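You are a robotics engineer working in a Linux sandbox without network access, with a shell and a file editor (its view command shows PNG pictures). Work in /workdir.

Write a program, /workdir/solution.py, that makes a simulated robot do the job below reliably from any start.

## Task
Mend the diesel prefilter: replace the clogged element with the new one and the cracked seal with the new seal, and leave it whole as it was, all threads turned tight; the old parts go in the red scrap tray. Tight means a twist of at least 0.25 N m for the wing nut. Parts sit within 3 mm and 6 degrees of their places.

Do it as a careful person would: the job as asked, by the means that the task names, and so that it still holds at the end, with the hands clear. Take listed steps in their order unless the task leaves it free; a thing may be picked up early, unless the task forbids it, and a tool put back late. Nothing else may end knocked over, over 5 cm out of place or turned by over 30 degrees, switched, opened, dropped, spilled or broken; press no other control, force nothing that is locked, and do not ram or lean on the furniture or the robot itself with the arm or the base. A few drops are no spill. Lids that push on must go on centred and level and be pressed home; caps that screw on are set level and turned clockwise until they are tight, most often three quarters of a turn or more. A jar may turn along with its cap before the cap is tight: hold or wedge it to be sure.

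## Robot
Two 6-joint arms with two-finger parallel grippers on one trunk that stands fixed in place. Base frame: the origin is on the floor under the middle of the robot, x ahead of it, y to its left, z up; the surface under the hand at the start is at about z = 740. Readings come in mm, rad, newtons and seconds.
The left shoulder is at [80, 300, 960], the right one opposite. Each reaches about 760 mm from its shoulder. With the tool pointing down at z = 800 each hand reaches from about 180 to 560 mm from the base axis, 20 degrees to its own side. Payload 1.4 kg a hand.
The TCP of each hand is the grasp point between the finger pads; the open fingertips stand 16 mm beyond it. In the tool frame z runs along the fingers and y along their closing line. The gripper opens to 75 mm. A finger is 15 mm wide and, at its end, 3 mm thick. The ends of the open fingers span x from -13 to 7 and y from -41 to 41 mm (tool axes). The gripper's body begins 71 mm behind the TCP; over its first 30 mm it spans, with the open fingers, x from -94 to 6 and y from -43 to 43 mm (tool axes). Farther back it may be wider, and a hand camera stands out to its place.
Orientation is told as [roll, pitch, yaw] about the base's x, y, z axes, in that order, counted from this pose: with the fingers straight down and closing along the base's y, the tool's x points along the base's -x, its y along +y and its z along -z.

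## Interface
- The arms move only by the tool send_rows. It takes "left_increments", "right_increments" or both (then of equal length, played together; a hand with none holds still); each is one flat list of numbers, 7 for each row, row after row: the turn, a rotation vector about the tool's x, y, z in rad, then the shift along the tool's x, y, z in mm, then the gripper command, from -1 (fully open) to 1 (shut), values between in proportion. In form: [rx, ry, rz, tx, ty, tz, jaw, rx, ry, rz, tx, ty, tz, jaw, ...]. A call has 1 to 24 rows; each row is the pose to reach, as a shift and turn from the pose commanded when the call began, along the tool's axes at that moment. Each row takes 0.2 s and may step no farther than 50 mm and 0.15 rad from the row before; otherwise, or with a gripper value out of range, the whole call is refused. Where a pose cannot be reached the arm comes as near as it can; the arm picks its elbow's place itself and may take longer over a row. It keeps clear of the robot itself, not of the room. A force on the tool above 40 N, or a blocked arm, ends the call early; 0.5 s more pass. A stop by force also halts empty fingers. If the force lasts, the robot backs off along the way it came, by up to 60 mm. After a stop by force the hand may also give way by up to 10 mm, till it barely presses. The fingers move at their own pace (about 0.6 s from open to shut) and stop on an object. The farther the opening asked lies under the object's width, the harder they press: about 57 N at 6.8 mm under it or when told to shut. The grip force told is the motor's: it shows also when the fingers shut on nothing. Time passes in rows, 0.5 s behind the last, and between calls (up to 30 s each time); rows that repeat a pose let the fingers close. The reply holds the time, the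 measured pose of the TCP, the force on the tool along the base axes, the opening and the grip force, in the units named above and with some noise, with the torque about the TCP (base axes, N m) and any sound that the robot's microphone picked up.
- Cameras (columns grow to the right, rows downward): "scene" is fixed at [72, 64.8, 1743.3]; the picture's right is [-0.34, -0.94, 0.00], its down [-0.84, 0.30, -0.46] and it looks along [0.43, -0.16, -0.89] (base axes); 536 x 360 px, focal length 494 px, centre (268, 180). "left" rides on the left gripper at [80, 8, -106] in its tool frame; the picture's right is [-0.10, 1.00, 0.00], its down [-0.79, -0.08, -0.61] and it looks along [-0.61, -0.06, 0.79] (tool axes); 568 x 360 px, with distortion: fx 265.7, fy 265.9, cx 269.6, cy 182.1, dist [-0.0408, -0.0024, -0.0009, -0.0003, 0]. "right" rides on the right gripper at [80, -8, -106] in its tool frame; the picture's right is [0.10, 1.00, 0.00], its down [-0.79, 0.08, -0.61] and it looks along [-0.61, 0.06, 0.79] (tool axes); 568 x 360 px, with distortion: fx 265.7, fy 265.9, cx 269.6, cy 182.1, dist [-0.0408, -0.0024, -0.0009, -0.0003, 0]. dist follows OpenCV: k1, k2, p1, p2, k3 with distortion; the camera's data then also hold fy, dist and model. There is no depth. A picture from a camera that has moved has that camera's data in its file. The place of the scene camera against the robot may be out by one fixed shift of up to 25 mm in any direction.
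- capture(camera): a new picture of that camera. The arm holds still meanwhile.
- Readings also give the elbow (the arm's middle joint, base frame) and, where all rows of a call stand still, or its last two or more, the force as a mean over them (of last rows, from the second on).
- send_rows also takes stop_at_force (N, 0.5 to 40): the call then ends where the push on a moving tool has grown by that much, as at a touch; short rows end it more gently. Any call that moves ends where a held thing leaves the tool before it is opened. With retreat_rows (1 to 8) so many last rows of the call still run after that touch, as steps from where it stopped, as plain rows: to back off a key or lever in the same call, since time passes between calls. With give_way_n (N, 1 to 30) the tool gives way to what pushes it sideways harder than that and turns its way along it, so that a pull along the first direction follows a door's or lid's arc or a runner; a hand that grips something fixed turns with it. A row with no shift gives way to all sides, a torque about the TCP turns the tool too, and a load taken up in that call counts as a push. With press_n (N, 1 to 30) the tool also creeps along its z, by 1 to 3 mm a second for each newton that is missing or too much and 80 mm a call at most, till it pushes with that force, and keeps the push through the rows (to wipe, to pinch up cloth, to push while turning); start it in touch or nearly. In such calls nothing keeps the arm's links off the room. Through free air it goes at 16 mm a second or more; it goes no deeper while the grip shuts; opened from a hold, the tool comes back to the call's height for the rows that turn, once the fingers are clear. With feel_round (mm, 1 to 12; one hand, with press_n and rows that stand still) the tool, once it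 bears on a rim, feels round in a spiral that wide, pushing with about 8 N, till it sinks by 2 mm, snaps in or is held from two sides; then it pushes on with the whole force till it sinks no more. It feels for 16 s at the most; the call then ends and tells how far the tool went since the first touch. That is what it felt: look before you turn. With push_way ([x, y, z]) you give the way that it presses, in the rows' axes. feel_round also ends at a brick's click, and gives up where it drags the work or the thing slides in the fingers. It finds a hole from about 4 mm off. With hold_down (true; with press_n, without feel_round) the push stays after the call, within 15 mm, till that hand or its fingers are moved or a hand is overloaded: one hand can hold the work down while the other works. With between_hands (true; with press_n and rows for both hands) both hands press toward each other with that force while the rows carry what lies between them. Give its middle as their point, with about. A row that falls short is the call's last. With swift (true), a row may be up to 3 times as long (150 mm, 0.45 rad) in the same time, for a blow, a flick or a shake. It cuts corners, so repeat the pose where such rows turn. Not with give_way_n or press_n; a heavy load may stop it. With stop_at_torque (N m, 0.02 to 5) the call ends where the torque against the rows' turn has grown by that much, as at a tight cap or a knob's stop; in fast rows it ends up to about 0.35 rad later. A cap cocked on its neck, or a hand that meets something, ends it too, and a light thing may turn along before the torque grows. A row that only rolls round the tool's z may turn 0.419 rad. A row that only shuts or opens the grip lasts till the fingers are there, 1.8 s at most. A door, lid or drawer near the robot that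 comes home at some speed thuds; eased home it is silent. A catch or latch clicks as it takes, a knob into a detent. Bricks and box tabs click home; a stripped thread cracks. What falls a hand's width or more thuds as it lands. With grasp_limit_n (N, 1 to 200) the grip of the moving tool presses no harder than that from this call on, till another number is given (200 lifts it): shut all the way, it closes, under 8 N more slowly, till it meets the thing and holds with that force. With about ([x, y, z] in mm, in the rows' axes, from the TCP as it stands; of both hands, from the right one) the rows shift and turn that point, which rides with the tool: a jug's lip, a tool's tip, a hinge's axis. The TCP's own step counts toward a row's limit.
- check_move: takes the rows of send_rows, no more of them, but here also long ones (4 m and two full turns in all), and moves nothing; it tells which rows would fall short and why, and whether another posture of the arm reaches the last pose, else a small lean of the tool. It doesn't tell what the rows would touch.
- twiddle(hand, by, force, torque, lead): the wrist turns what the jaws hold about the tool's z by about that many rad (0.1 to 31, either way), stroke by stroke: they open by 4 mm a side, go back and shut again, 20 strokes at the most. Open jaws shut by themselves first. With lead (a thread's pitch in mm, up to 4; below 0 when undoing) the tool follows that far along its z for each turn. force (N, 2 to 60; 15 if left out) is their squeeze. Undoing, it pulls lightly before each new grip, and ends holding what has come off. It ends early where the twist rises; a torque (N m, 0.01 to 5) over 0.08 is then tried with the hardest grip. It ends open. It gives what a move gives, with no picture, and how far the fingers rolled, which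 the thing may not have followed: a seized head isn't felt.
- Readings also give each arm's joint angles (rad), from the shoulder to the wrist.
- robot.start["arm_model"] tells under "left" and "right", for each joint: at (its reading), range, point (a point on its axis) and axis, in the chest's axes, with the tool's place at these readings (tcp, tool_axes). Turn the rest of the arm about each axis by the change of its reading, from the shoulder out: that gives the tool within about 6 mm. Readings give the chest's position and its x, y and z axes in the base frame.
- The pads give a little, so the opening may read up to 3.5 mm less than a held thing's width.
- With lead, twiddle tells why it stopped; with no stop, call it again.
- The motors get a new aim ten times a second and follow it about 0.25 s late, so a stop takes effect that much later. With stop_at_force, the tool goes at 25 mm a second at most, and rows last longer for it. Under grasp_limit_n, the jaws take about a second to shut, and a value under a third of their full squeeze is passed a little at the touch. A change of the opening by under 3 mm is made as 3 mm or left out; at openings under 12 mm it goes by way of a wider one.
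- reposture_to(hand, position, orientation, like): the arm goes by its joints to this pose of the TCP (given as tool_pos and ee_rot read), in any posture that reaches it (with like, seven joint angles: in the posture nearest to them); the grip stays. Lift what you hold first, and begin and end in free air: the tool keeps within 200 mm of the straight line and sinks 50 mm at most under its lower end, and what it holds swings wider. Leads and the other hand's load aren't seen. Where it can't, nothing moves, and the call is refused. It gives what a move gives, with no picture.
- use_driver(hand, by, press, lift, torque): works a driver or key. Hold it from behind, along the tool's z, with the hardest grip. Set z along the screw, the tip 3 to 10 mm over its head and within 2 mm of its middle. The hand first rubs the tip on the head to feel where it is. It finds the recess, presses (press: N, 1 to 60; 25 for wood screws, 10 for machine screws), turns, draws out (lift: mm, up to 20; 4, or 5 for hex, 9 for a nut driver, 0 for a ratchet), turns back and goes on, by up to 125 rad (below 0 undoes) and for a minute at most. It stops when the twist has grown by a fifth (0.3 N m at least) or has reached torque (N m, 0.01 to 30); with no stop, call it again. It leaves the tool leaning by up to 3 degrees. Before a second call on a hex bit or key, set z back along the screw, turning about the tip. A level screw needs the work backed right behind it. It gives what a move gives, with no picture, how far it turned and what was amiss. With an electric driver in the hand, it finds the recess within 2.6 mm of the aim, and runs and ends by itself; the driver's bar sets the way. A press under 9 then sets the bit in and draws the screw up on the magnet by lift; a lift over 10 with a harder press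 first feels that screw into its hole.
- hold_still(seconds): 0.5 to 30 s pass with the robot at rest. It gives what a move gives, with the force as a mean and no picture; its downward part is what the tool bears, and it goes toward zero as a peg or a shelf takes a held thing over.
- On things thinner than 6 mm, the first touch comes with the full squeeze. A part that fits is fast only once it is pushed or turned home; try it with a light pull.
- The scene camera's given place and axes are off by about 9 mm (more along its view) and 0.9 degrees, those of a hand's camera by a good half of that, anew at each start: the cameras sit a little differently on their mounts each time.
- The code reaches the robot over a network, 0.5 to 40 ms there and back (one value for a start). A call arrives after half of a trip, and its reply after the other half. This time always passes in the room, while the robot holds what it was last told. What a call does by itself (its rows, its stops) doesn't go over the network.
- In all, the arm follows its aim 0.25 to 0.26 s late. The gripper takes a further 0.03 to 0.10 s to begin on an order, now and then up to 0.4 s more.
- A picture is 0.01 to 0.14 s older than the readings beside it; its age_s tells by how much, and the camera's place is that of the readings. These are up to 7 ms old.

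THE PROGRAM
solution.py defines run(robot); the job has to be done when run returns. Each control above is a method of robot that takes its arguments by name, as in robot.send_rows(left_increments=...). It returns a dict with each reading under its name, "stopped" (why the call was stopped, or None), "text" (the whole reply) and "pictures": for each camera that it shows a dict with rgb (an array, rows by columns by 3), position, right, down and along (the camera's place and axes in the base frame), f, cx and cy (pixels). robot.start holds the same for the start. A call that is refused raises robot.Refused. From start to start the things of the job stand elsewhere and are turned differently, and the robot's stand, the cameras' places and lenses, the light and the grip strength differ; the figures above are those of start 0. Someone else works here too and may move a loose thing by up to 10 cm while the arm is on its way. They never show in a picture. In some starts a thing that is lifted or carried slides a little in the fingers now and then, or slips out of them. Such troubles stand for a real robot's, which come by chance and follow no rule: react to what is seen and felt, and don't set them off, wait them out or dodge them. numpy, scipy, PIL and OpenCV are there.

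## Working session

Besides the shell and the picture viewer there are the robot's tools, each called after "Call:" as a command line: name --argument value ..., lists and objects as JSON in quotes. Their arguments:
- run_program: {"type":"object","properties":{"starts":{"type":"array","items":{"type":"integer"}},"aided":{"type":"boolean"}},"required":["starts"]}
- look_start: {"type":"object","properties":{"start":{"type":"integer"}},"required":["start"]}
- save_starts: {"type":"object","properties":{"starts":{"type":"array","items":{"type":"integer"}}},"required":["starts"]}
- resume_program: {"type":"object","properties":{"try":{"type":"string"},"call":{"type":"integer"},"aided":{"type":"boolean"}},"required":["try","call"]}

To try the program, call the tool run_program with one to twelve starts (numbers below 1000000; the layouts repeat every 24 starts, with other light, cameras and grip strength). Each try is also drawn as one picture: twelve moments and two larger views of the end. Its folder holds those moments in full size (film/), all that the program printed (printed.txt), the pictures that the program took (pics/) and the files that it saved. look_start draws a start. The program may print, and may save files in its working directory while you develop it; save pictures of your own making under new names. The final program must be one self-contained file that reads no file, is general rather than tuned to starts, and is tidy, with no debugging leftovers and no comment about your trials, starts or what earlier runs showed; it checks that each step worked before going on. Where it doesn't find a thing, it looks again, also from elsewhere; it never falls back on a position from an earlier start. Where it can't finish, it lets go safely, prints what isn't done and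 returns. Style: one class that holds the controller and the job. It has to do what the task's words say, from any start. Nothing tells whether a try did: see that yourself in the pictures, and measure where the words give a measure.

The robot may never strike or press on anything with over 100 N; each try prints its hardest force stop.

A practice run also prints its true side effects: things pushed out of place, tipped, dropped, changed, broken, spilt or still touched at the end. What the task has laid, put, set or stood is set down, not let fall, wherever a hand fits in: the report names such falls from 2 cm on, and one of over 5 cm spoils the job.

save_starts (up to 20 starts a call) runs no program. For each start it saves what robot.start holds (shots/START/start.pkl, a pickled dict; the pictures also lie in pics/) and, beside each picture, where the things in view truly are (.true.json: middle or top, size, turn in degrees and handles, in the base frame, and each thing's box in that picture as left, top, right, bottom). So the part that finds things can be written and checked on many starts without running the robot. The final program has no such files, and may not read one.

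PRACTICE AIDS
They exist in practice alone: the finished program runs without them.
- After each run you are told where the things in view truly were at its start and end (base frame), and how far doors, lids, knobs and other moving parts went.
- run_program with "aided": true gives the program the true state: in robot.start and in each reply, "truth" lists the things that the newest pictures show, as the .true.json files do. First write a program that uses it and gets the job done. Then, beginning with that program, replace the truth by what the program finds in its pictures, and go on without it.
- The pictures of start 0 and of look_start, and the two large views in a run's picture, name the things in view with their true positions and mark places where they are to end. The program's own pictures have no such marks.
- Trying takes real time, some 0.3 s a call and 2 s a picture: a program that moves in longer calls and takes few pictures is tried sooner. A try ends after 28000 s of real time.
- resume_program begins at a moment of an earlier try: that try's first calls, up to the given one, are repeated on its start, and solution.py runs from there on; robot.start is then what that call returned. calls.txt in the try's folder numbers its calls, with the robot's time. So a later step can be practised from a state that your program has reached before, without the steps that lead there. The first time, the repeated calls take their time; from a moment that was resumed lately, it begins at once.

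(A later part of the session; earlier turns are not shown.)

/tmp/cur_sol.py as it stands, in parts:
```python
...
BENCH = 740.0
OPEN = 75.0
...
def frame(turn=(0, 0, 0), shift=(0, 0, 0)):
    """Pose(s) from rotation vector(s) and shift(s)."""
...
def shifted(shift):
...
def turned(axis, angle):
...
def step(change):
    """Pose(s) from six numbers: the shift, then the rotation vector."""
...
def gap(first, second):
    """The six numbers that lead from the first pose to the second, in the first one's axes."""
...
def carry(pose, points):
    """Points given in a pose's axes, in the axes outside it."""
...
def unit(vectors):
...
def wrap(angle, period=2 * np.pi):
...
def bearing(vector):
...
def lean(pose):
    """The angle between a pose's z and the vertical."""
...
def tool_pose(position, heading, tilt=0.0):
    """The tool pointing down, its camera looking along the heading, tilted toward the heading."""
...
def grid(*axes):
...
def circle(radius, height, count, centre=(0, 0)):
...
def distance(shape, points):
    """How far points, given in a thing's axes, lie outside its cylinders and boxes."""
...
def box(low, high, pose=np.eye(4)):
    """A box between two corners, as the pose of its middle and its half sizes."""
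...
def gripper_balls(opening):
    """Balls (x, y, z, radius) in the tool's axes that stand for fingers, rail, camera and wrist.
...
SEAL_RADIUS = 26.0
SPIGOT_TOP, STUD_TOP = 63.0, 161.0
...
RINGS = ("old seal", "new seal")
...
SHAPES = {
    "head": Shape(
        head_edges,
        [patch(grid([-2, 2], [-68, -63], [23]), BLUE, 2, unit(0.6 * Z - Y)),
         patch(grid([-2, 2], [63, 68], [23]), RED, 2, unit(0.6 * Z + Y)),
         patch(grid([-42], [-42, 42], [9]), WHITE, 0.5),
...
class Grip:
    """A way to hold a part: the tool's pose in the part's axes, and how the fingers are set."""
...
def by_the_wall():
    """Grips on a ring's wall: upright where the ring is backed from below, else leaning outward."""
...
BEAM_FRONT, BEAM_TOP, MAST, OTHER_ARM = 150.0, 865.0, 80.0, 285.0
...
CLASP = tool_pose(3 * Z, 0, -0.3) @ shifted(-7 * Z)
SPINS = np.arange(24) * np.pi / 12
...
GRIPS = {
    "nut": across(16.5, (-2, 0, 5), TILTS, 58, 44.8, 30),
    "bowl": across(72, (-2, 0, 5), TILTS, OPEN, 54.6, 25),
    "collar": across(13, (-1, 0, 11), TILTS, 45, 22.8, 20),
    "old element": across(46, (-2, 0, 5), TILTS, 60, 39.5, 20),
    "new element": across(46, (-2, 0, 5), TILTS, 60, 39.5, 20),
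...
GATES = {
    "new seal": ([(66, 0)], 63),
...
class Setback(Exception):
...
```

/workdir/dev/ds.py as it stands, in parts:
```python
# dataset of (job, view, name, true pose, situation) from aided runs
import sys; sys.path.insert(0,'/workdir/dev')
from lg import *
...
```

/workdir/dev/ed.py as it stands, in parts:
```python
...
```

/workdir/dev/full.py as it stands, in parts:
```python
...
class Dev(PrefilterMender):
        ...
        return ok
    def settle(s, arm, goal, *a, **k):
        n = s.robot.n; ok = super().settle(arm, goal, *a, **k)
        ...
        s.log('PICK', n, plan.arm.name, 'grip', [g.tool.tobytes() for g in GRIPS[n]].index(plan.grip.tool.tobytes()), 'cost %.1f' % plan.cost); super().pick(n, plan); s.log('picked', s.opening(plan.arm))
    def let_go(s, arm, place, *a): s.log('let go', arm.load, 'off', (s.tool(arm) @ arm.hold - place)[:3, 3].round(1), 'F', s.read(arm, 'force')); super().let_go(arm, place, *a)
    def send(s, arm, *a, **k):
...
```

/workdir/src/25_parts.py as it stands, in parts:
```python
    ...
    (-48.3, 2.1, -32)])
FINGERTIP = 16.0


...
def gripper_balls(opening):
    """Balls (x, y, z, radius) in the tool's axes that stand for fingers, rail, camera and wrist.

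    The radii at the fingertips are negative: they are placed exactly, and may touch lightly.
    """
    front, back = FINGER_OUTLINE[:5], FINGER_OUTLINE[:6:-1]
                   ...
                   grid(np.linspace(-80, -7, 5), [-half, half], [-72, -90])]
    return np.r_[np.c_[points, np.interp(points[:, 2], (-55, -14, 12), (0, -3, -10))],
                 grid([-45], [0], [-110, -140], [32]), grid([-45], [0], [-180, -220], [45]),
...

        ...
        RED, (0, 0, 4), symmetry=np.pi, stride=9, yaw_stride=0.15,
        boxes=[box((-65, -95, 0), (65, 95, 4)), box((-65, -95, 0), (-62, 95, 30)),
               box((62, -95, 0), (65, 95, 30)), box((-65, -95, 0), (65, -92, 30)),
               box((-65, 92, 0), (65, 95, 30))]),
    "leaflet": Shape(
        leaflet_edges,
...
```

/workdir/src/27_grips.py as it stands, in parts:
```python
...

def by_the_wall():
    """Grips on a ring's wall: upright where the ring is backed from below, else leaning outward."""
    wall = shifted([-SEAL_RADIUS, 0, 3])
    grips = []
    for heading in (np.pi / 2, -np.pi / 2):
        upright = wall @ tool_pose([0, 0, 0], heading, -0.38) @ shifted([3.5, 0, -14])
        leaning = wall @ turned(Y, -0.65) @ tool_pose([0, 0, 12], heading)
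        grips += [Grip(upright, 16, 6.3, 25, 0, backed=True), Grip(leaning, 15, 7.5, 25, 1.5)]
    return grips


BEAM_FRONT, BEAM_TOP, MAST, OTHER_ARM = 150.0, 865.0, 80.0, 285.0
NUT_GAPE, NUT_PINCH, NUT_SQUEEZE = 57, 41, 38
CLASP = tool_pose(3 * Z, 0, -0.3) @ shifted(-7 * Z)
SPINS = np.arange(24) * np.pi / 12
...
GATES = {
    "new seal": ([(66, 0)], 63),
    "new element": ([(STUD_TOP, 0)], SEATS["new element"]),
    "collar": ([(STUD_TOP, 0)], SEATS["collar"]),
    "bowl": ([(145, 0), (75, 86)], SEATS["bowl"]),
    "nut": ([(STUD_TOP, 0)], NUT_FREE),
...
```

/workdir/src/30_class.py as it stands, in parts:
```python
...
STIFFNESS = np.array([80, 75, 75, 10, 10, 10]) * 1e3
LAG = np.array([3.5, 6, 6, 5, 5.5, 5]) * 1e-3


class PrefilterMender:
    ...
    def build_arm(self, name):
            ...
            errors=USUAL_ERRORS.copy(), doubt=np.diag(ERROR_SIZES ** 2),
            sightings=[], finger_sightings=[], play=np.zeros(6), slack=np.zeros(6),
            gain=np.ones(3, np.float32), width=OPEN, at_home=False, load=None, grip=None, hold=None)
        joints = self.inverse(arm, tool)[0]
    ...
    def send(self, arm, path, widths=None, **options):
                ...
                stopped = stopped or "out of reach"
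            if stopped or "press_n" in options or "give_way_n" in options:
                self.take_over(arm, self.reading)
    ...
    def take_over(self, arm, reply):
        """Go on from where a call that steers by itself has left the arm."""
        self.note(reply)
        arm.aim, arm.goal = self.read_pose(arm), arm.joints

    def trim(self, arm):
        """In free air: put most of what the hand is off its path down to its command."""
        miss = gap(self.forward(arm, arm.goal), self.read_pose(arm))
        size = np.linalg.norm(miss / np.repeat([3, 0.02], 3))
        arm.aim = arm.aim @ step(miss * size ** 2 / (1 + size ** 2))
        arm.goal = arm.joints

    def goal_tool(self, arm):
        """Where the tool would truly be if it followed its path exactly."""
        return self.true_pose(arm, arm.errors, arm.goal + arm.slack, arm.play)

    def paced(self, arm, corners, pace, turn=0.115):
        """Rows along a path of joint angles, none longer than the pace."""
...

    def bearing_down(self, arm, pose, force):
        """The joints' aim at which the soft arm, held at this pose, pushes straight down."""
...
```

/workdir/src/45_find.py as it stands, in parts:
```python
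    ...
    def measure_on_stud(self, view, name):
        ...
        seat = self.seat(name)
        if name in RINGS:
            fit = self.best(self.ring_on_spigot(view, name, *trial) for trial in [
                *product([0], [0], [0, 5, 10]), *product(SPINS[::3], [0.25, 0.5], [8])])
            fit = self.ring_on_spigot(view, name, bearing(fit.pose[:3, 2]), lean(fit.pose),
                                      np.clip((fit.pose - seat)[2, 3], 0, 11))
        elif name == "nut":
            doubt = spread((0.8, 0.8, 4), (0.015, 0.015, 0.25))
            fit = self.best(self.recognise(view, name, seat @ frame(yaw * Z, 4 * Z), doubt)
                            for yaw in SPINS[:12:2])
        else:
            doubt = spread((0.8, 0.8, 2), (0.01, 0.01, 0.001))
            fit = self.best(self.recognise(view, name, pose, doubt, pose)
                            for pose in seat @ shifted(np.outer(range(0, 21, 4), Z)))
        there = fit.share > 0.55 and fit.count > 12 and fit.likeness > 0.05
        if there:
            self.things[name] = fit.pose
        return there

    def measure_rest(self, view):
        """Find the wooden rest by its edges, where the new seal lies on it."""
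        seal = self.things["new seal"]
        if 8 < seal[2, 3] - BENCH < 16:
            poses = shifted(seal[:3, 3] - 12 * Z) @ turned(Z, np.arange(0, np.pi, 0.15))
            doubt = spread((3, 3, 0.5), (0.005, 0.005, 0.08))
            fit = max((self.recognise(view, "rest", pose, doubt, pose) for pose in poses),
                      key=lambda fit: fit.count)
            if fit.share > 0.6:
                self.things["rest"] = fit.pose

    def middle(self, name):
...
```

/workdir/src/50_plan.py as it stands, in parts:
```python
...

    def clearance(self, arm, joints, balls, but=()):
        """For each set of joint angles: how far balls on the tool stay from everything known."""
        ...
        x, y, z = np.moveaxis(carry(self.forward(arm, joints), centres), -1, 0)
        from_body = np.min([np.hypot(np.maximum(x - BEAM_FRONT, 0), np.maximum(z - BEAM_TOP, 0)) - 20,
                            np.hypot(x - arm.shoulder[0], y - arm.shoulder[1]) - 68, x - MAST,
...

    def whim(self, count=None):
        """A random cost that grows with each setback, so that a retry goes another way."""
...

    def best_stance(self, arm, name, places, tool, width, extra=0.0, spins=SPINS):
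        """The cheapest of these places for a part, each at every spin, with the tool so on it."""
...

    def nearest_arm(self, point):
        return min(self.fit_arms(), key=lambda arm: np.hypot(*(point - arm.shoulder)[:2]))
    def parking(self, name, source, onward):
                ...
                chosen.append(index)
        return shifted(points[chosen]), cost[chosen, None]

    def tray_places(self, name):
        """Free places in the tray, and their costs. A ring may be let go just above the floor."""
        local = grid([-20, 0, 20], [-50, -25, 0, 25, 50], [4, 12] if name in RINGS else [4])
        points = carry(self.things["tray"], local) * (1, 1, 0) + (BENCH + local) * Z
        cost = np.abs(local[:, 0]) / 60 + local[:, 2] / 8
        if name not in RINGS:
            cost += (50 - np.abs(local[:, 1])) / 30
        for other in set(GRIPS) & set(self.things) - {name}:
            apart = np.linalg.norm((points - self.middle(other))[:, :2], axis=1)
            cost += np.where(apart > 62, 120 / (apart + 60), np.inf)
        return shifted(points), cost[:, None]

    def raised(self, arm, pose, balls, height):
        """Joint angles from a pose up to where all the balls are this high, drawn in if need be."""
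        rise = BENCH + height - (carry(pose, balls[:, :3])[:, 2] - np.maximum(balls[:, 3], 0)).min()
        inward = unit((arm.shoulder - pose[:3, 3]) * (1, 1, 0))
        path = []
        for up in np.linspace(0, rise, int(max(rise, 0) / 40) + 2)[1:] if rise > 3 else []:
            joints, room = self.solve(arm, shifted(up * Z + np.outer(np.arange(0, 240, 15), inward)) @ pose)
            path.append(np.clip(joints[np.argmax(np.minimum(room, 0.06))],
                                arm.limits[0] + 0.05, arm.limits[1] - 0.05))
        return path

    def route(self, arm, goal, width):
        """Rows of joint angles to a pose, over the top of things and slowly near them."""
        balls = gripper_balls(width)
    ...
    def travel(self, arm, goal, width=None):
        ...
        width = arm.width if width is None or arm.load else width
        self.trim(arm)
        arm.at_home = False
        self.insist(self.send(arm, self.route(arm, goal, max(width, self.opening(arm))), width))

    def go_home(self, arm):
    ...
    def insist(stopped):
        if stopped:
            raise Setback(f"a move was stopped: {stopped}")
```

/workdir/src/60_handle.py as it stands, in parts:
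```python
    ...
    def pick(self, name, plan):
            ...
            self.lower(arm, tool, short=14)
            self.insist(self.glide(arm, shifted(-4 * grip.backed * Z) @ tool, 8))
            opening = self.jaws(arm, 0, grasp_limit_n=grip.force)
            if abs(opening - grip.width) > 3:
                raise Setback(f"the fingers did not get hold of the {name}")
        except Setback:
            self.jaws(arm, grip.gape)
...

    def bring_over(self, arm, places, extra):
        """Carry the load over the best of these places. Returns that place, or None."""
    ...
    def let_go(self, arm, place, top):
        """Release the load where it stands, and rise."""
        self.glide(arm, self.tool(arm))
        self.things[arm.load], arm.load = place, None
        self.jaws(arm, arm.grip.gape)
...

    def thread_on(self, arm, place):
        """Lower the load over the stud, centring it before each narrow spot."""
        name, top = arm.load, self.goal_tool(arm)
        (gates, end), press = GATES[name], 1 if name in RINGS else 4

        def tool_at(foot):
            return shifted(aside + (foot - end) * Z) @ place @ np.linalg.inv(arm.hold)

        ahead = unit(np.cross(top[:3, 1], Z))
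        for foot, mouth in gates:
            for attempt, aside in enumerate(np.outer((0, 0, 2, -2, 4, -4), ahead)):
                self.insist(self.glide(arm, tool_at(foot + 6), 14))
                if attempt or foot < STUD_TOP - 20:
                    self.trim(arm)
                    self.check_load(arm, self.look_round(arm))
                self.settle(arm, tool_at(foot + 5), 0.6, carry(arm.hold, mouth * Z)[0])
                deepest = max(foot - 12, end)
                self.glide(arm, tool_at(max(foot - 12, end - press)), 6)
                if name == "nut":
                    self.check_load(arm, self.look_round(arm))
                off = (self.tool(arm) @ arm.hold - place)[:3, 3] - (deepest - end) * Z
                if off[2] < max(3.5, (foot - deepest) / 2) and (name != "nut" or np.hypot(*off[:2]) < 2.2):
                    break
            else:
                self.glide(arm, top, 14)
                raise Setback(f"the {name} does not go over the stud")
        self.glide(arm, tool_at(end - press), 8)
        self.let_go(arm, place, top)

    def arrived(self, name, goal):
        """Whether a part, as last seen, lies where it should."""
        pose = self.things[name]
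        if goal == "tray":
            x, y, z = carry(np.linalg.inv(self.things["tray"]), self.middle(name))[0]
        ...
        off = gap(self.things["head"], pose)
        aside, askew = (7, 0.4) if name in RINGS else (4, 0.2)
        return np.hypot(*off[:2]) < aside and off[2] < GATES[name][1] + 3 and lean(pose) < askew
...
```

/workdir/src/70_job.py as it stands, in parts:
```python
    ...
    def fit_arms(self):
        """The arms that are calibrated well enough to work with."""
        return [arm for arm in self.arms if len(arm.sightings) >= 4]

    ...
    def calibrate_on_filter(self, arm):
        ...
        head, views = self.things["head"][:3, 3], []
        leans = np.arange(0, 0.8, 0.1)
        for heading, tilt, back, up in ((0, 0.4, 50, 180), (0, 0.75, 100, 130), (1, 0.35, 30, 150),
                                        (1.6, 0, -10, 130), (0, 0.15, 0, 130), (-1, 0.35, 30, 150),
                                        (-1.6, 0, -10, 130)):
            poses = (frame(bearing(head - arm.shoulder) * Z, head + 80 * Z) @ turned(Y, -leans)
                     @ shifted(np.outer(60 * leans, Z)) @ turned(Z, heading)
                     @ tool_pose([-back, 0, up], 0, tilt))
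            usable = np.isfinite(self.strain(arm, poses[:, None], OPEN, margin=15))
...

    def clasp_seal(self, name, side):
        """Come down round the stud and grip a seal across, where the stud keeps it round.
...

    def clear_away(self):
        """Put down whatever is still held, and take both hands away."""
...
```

```bash
cd /workdir && cp -r src src_046 && cat > /tmp/e.py <<'E'
import sys; sys.path.insert(0,'/workdir/dev')
from ed import *
# gripper
sub(20,'''FINGERTIP = 16.0
''','','''    """Balls (x, y, z, radius) in the tool's axes that stand for fingers, rail, camera and wrist.

    The radii at the fingertips are negative: they are placed exactly, and may touch lightly.
    """''','''    """Balls (x, y, z, radius) in the tool's axes that stand for fingers, rail, camera and wrist.

    The radii at the fingertips are negative, since they may touch lightly.
    """''','np.interp(points[:, 2], (-55, -14, 12), (0, -3, -10))','np.interp(points[:, 2], (0, 12), (0, -2))')
cut(25,'        boxes=[box((-65, -95, 0), (65, 95, 4))','    "leaflet": Shape','''        boxes=[box((-65, -95, -10), (65, 95, 4)), box((-69, -99, 0), (-58, 99, 32)),
               box((58, -99, 0), (69, 99, 32)), box((-69, -99, 0), (69, -88, 32)),
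               box((-69, 88, 0), (69, 99, 32))]),
''')
# motion
sub(30,'play=np.zeros(6), slack=np.zeros(6),\n','play=np.zeros(6), slack=np.zeros(6), trimmed=np.zeros(6),\n',
'LAG = np.array([3.5, 6, 6, 5, 5.5, 5]) * 1e-3\n','LAG = np.array([3, 6.5, 5, 4.7, 5, 4]) * 1e-3\nDRIFT = np.repeat([3, 0.02], 3)\n',
'arm.aim, arm.goal = self.read_pose(arm), arm.joints','arm.aim, arm.goal, arm.trimmed = self.read_pose(arm), arm.joints, np.zeros(6)',
'if stopped or "press_n" in options or "give_way_n" in options:','if stopped:','a call that steers by itself has left','a stopped call has left')
cut(30,'    def trim(','    def goal_tool','''    def trim(self, arm):
        """Put most of what the hand is off its path down to drift, as far as drift can go."""
        miss = gap(self.forward(arm, arm.goal), self.read_pose(arm))
        size = np.linalg.norm(miss / DRIFT)
        total = arm.trimmed + miss * size ** 2 / (1 + size ** 2)
        self.retrim(arm, total / max(1, np.linalg.norm(total / DRIFT) / 2.3))

    @staticmethod
    def retrim(arm, total):
        arm.aim, arm.trimmed, arm.goal = arm.aim @ step(total - arm.trimmed), total, arm.joints

''')
cut(30,'    def settle(','    def bearing_down','''    def settle(self, arm, goal, aside, point=(0, 0, 0), height=3.5, tries=6):
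        """Nudge the arm until a point on the tool is no farther aside of its goal than this.

        The last millimetres are made with the wrist, whose friction counts least.
        """
        for attempt in range(tries + 1):
            self.trim(arm)
            tool = self.tool(arm)
            miss = (carry(goal, point) - carry(tool, point))[0]
            near = abs(miss[2]) < height and np.linalg.norm(gap(tool, goal)[3:]) < 0.025
            if near and np.hypot(*miss[:2]) < aside:
                return True
            if attempt == tries:
                return False
            joints = self.solve(arm, goal)[0]
            if near and np.hypot(*miss[:2]) < 3.5:
                bends = 0.01 * np.eye(6)[3:5]
                bent = self.true_pose(arm, arm.errors, arm.joints + arm.slack + bends, arm.play)
                ways = carry(bent, point)[:, 0] - carry(tool, point)
                joints = arm.joints + np.linalg.solve(ways[:, :2].T, miss[:2]) @ bends
            self.send(arm, self.paced(arm, joints, 20))

''')
sub(50,'''        self.trim(arm)
        arm.at_home = False
        self.insist(self.send(arm, self.route(arm, goal, max(width, self.opening(arm))), width))
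''','''        self.follow_route(arm, goal, width)

    def follow_route(self, arm, goal, width):
        self.trim(arm)
        arm.at_home, arm.trimmed = False, np.zeros(6)
        self.insist(self.send(arm, self.route(arm, goal, max(width, self.opening(arm))), width))
''','''            self.trim(arm)
            self.insist(self.send(arm, self.route(arm, home, self.opening(arm))))
''','''            self.follow_route(arm, home, arm.width)
''')
cut(50,'    def clearance(','    def whim','''    def clearance(self, arm, joints, balls, but=(), worth=1.0):
        """For each set of joint angles: how far balls on the tool stay from everything known."""
        centres, radii = balls[:, :3], balls[:, 3]
        points = carry(self.true_pose(arm, arm.errors, joints + arm.slack, arm.play), centres)
        x, y, z = np.moveaxis(carry(self.forward(arm, joints), centres), -1, 0)
        from_body = np.min([np.hypot(np.maximum(x - BEAM_FRONT, 0), np.maximum(z - BEAM_TOP, 0)) - 20,
                            np.hypot(x - arm.shoulder[0], y - arm.shoulder[1]) - 68, x - MAST,
                            arm.side * y + OTHER_ARM], axis=0)
        free = np.minimum(points[..., 2] - BENCH - radii, 3 * (from_body - radii) / worth)
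        for name, pose in self.things.items():
            if name not in but:
                low, high = SHAPES[name].bounds
                local = (points - pose[:3, 3]) @ pose[:3, :3]
                beyond = np.maximum(low - local, local - high).max(-1) - radii
                near = beyond * worth < np.minimum((free * worth).min(1, keepdims=True), 80)
                apart = distance(SHAPES[name], local[near]) - np.broadcast_to(radii, near.shape)[near]
                free[near] = np.minimum(free[near], apart)
        return (free * worth).min(1)

    def strain(self, arm, ways, width, but=(), margin=2.0):
        """The cost of each way (a row of tool poses): infinite if out of reach or blocked.

        At work on a part the fingertips are placed most exactly, so their room is worth more.
        """
        joints, room = self.solve(arm, ways)
        room, cost, balls = room.min(1), np.full(len(ways), np.inf), gripper_balls(width)
        worth = np.interp(balls[:, 2], (-55, -14, 12), (1, 2, 5)) if but else 1.0
        for chunk in np.array_split(np.flatnonzero(room > 0.06), len(ways) // 200 + 1):
            if len(chunk):
                free = self.clearance(arm, joints[chunk].reshape(-1, 6), balls, but, worth)
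                free = free.reshape(len(chunk), -1).min(1) - margin
                cost[chunk] = np.where(free > 0, 20 / (np.abs(free) + 2) + 0.2 / room[chunk], np.inf)
        return cost + self.whim(len(cost))

''')
cut(50,'    def best_stance(','    def nearest_arm','''    def best_stance(self, arm, name, tool, width, places, costs):
        """The cheapest of these places for a part, with the tool so on it, and its cost."""
        tools = places @ tool
        costs = costs + 3 * np.maximum(np.abs(tools[:, 2, 1]) - abs(tool[2, 1]), 0)
        best = np.inf, None
        for chunk in np.array_split(np.argsort(costs), len(costs) // 100 + 1):
            if costs[chunk[0]] + 1 < best[0]:
                cost = costs[chunk] + self.strain(arm, self.way_out(places[chunk], tools[chunk]), width, [name])
                if cost.min() < best[0]:
                    best = cost.min(), places[chunk[cost.argmin()]]
        return best

    def spins(self, name, grip):
        """The poses that all mean the same place of a part, and their costs with this grip.

        A ring is best taken where it is highest, and upright only where it lies on something.
        """
        poses = self.things[name] @ turned(Z, SPINS[::12] if name == "nut" else SPINS)
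        if name not in RINGS:
            return poses, np.zeros(len(poses))
        under = carry(poses, grid([1 - SEAL_RADIUS], [-9, 9], [-4]))
        height = under[..., 2].mean(1)
        free = np.min([under[..., 2].ravel() - BENCH] + [
            distance(SHAPES[other], carry(np.linalg.inv(pose), under.reshape(-1, 3)))
            for other, pose in self.things.items() if other != name], axis=0)
        backed = (free.reshape(-1, 2) < 0).all(1)
        return poses, np.where(backed == grip.backed, (height.max() - height) / 2, np.inf)

    def plan(self, name, places, costs):
        """The arm, grip and spin with which a part is best brought to one of these places."""
        best = SimpleNamespace(cost=np.inf)
        for grip, arm in product(GRIPS[name], self.fit_arms()):
            cost = grip.cost + arm.at_home + self.whim()
            if cost < best.cost:
                taking, start = self.best_stance(arm, name, grip.tool, grip.gape, *self.spins(name, grip))
                cost += taking
            if cost < best.cost:
                cost += self.best_stance(arm, name, grip.tool, grip.gape, places, costs)[0]
            if cost < best.cost:
                best = SimpleNamespace(cost=cost, arm=arm, grip=grip, start=start)
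        return best if np.isfinite(best.cost) else None

    @staticmethod
    def stances(name, points, costs, tilts=(0,)):
        """The poses of a part put down on these points, at each spin and tilt, and their costs."""
        shape, tipped = SHAPES[name], turned(Y, np.array(tilts))
        lowest = carry(tipped, shape.shell)[..., 2].min(1, keepdims=True)
        tipped = shifted(carry(tipped, shape.middle)[:, 0] * (-1, -1, 0) - lowest * Z) @ tipped
        poses = shifted(points)[:, None, None] @ turned(Z, SPINS)[:, None] @ tipped
        costs = np.reshape(costs, (-1, 1, 1)) + 4 * np.abs(tilts)
        return poses.reshape(-1, 4, 4), np.broadcast_to(costs, poses.shape[:3]).ravel()

''')
sub(50,'return shifted(points[chosen]), cost[chosen, None]','return points[chosen], cost[chosen]')
cut(50,'    def tray_places(','    def raised','''    def tray_places(self, name):
        """Free places in the tray, and their costs."""
        local = grid([-18, 0, 18], [-48, -24, 0, 24, 48], [4])
        points = carry(self.things["tray"], local) * (1, 1, 0) + (BENCH + local) * Z
        cost = np.abs(local[:, 0]) / 60
        if name not in RINGS:
            cost += (48 - np.abs(local[:, 1])) / 30
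        for other in set(GRIPS) & set(self.things) - {name}:
            apart = np.linalg.norm((points - self.middle(other))[:, :2], axis=1)
            cost += np.where(apart > 62, 120 / (apart + 60), np.inf)
        return points, cost

    def destinations(self, name, source, goal):
        """Where a part may go, best first: its goal, the bench, or the bench without standing it up."""
        if goal == "stud":
            yield goal, self.stances(name, carry(self.things["head"], GATES[name][1] * Z), 0)
        tilts = (0.15, 0.3, 0.45) if name in RINGS else (0,)
        if goal == "tray":
            yield goal, self.stances(name, *self.tray_places(name), tilts)
        parking = self.parking(name, source, self.middle("tray" if goal == "tray" else "head"))
        yield "bench", self.stances(name, *parking, tilts)
        for tilt in (0.3, 0.6, 1.57, 1.9):
            yield "bench", self.stances(name, *parking, (tilt, -tilt))

''')
cut(27,'def by_the_wall','BEAM_FRONT','''def by_the_wall():
    """Grips on a ring's wall: leaning outward, or upright where the ring is backed from below."""
    wall = shifted([-SEAL_RADIUS, 0, 3])
    grips = []
    for heading in (np.pi / 2, -np.pi / 2):
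        for tilt, cost in ((0, 0), (-0.3, 1), (0.25, 2)):
            leaning = wall @ turned(Y, -0.65) @ tool_pose([0, 0, 0], heading, tilt) @ shifted([1, 0, -11])
            grips.append(Grip(leaning, 17, 7.5, 25, cost))
        upright = wall @ tool_pose([0, 0, 0], heading, -0.38) @ shifted([3.5, 0, -14])
        grips.append(Grip(upright, 18, 6.3, 25, 2, backed=True))
    return grips


''')
sub(27,'''    "new seal": ([(66, 0)], 63),''','''    "new seal": ([(66, 0)], 63.5),''','[(145, 0), (75, 86)]','[(125, 0), (75, 86)]')
sub(60,'''            self.insist(self.glide(arm, shifted(-4 * grip.backed * Z) @ tool, 8))
''','''            self.insist(self.glide(arm, shifted(-4 * grip.backed * Z) @ tool, 8))
            if not grip.backed:
                within = 1.4 if name in RINGS else 2.5
                self.settle(arm, tool, within, 11 * Z, within, tries=3)
''','''        self.glide(arm, self.tool(arm))
        self.things[arm.load]''','''        if np.linalg.norm(gap(self.tool(arm), self.goal_tool(arm))[:3]) > 2 or arm.load == "bowl":
            self.retrim(arm, np.zeros(6))
            self.glide(arm, shifted(-0.5 * Z) @ self.tool(arm))
        self.things[arm.load]''')
cut(60,'    def bring_over(','    def let_go','''    def bring_over(self, arm, places, costs):
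        """Carry the load over the best of these places. Returns that place, or None."""
        for _ in range(4):
            tool = np.linalg.inv(arm.hold)
            place = self.best_stance(arm, arm.load, tool, arm.grip.gape, places, costs)[1]
            if place is None:
                return None
            self.travel(arm, self.way_out(place, place @ tool)[-1])
            view = self.look_round(arm)
            self.check_load(arm, view)
            if not self.review(view):
                raise Setback("something has moved near the place")
            if np.linalg.norm(gap(np.eye(4), arm.hold @ tool) / np.repeat([5, 0.1], 3)) < 1:
                return place
        raise Setback(f"the {arm.load} does not sit still in the fingers")

''')
cut(60,'    def thread_on(','    def arrived','''    def thread_on(self, arm, place):
        """Lower the load over the stud, centring it before each narrow spot."""
        name, top = arm.load, self.goal_tool(arm)
        gates, end = GATES[name]

        def tool_at(foot):
            return shifted(aside + (foot - end) * Z) @ place @ np.linalg.inv(arm.hold)

        ahead, aside = unit(np.cross(top[:3, 1], Z)), 0
        self.settle(arm, tool_at(STUD_TOP + 14), 4, arm.hold[:3, 3], 8)
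        for foot, mouth in gates:
            for attempt, aside in enumerate(np.outer((0, 0, 2, -2, 4, -4), ahead)):
                self.insist(self.glide(arm, tool_at(foot + 7), 14))
                if attempt or foot < STUD_TOP - 20:
                    self.check_load(arm, self.look_round(arm))
                self.settle(arm, tool_at(foot + 5), 0.6, carry(arm.hold, mouth * Z)[0], tries=4)
                deepest = max(foot - 12, end)
                self.glide(arm, tool_at(max(foot - 12, end - 4 * (name not in RINGS))), 6)
                if name == "nut":
                    self.check_load(arm, self.look_round(arm))
                off = (self.tool(arm) @ arm.hold - place)[:3, 3] - (deepest - end) * Z
                if off[2] < max(3.5, (foot - deepest) / 2) and (name != "nut" or np.hypot(*off[:2]) < 2.2):
                    break
            else:
                self.glide(arm, top, 14)
                raise Setback(f"the {name} does not go over the stud")
        if name in RINGS:
            self.settle(arm, tool_at(end), 0.7, arm.hold[:3, 3], 2, tries=4)
        else:
            self.glide(arm, tool_at(end - 4), 8)
        self.let_go(arm, place, top)

''')
cut(60,'        aside, askew = (7, 0.4)',None,'''        if name in RINGS:
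            return np.hypot(*off[:2]) < 7 and lean(pose) < 0.4 and self.clasping(name, 1) is not None
        return np.hypot(*off[:2]) < 4 and off[2] < GATES[name][1] + 3 and lean(pose) < 0.2

    def transfer(self, name, goal):
        """Bring a part to the bench, the tray or the stud, by way of the bench if need be."""
        for _ in range(6):
            arm = next((arm for arm in self.arms if arm.load == name), None)
            if goal == "tray" and (not arm or goal not in self.things):
                self.locate("tray")
            if not arm:
                self.locate(name)
                if self.arrived(name, goal):
                    return
                plans = (self.plan(name, *stances) for _, stances in self.destinations(name, self.middle(name), goal))
                plan = next(filter(None, plans), None)
                if not plan:
                    raise Setback(f"no hand can get at the {name}")
                self.pick(name, plan)
                arm = plan.arm
            for where, stances in self.destinations(name, (self.tool(arm) @ arm.hold)[:3, 3], goal):
                place = self.bring_over(arm, *stances)
                if place is not None:
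                    (self.thread_on if where == "stud" else self.set_down)(arm, place)
                    break
            else:
                raise Setback(f"the {name} cannot be put down as it is held")
        raise Setback(f"the {name} does not stay where it is put")
''')
sub(70,'''            poses = (frame(bearing(head - arm.shoulder) * Z, head + 80 * Z) @ turned(Y, -leans)
                     @ shifted(np.outer(60 * leans, Z)) @ turned(Z, heading)
                     @ tool_pose([-back, 0, up], 0, tilt))''','''            poses = (frame(bearing(head - arm.shoulder) * Z, head + 80 * Z) @ drawn_in
                     @ turned(Z, heading) @ tool_pose([-back, 0, up], 0, tilt))''',
'''        leans = np.arange(0, 0.8, 0.1)
''','''        leans, nearer = np.r_[np.arange(0, 0.6, 0.1), [0.6] * 6], np.r_[[0] * 6, range(0, 150, 25)]
        drawn_in = frame(np.outer(leans, -Y), np.outer(nearer, -X)) @ shifted(np.outer(60 * leans, Z))
''','if len(arm.sightings) >= 4]','if len(arm.sightings) >= 5]')
cut(70,'    def clasp_seal(','    def clear_away','''    def clasping(self, name, side):
        """Two ways up from a grip across a seal: as it lies, and level in its seat. None if no room."""
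        arm, seat, ring = self.nearest_arm(self.middle("head")), self.seat(name), self.things[name]
        ring = frame(unit(np.cross(Z, ring[:3, 2])) * lean(ring), ring[:3, 3])
        places = np.array([ring, shifted(seat[:3, 3])]) @ turned(Z, SPINS)[:, None]
        ways = self.way_out(places, places @ CLASP)
        cost = self.strain(arm, ways.reshape(len(SPINS), -1, 4, 4), OPEN, [name])
        cost += 3 * wrap(SPINS - self.outward(arm) - 1.3 * side) ** 2
        return ways[cost.argmin()] if np.isfinite(cost.min()) else None

    def clasp_seal(self, name, side):
        """Come down round the stud and grip a seal across, where the stud keeps it round.

        Returns the arm and its way up from the pose that holds the seal level in its seat.
        """
        arm, ways = self.nearest_arm(self.middle("head")), self.clasping(name, side)
        if ways is None:
            raise Setback(f"the hand has no room round the {name}")
        way, level = ways
        self.travel(arm, way[-1], OPEN)
        self.settle(arm, way[-1], 3, height=8)
        self.lower(arm, way[0], short=14)
        self.insist(self.glide(arm, way[0], 8))
        self.settle(arm, way[0], 1, height=2.5, tries=3)
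        if abs(self.jaws(arm, 0, grasp_limit_n=200) - 56) > 3:
            self.unclasp(arm, way)
            raise Setback(f"the fingers did not get hold of the {name}")
        return arm, level

    def unclasp(self, arm, way):
        self.jaws(arm, OPEN)
        self.glide(arm, way[-1], 20)

    def seated(self, name, within):
        """Whether a seal, as last seen, lies in its seat all round."""
        off = carry(np.linalg.inv(self.seat(name)) @ self.things[name], circle(SEAL_RADIUS, 0, 8))
        return self.on_stud(name) and off[:, 2].max() < within

    def unseat_old_seal(self):
        """Pull the old seal out of its seat, and leave it lying loosely on the spigot."""
        if self.setbacks:
            self.locate("old seal")
        for side in (1, -1, 1):
            if not self.seated("old seal", 8):
                return
            arm, way = self.clasp_seal("old seal", side)
            for pull in (28, 45, 62, 80):
                self.glide(arm, shifted(pull * Z) @ way[0], 12)
                if (self.tool(arm) - way[0])[2, 3] > max(pull / 2, 16):
                    break
            self.settle(arm, shifted(14.5 * Z) @ way[0], 0.8, 7 * Z, 1.5)
            self.unclasp(arm, way)
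            self.locate("old seal")
        raise Setback("the old seal is still in its seat")

    def fit_new_seal(self):
        """Lay the new seal on the spigot, level it and push it home, from both sides."""
        self.transfer("new seal", "stud")
        for attempt, side in enumerate((1, -1, 1, -1)):
            arm, way = self.clasp_seal("new seal", side)
            rise = (self.things["new seal"] - self.seat("new seal"))[2, 3]
            self.glide(arm, shifted((rise + 3 * (rise > 7)) * Z) @ way[0], 8)
            self.send(arm, self.paced(arm, self.bearing_down(arm, way[0], 30 + 2 * attempt), 8))
            self.jaws(arm, 0, 3)
            self.send(arm, self.paced(arm, self.bearing_down(arm, way[0], 1), 20))
            self.unclasp(arm, way)
            self.locate("new seal")
            if self.seated("new seal", 4) and attempt:
                return
        raise Setback("the new seal is not home in its seat")

''')
E
python3 /tmp/e.py && time dev/dryall 1
```

```text
Traceback (most recent call last):
  File "/tmp/e.py", line 4, in <module>
    sub(20,'''FINGERTIP = 16.0
    ~~~^^^^^^^^^^^^^^^^^^^^^^^
  File "/workdir/dev/ed.py", line 5, in sub
    assert s.count(a)==1,(p,a,s.count(a)); s=s.replace(a,b)
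           ^^^^^^^^^^^^^
AssertionError: ('/workdir/src/20_shapes.py', 'FINGERTIP = 16.0\n', 0)
```

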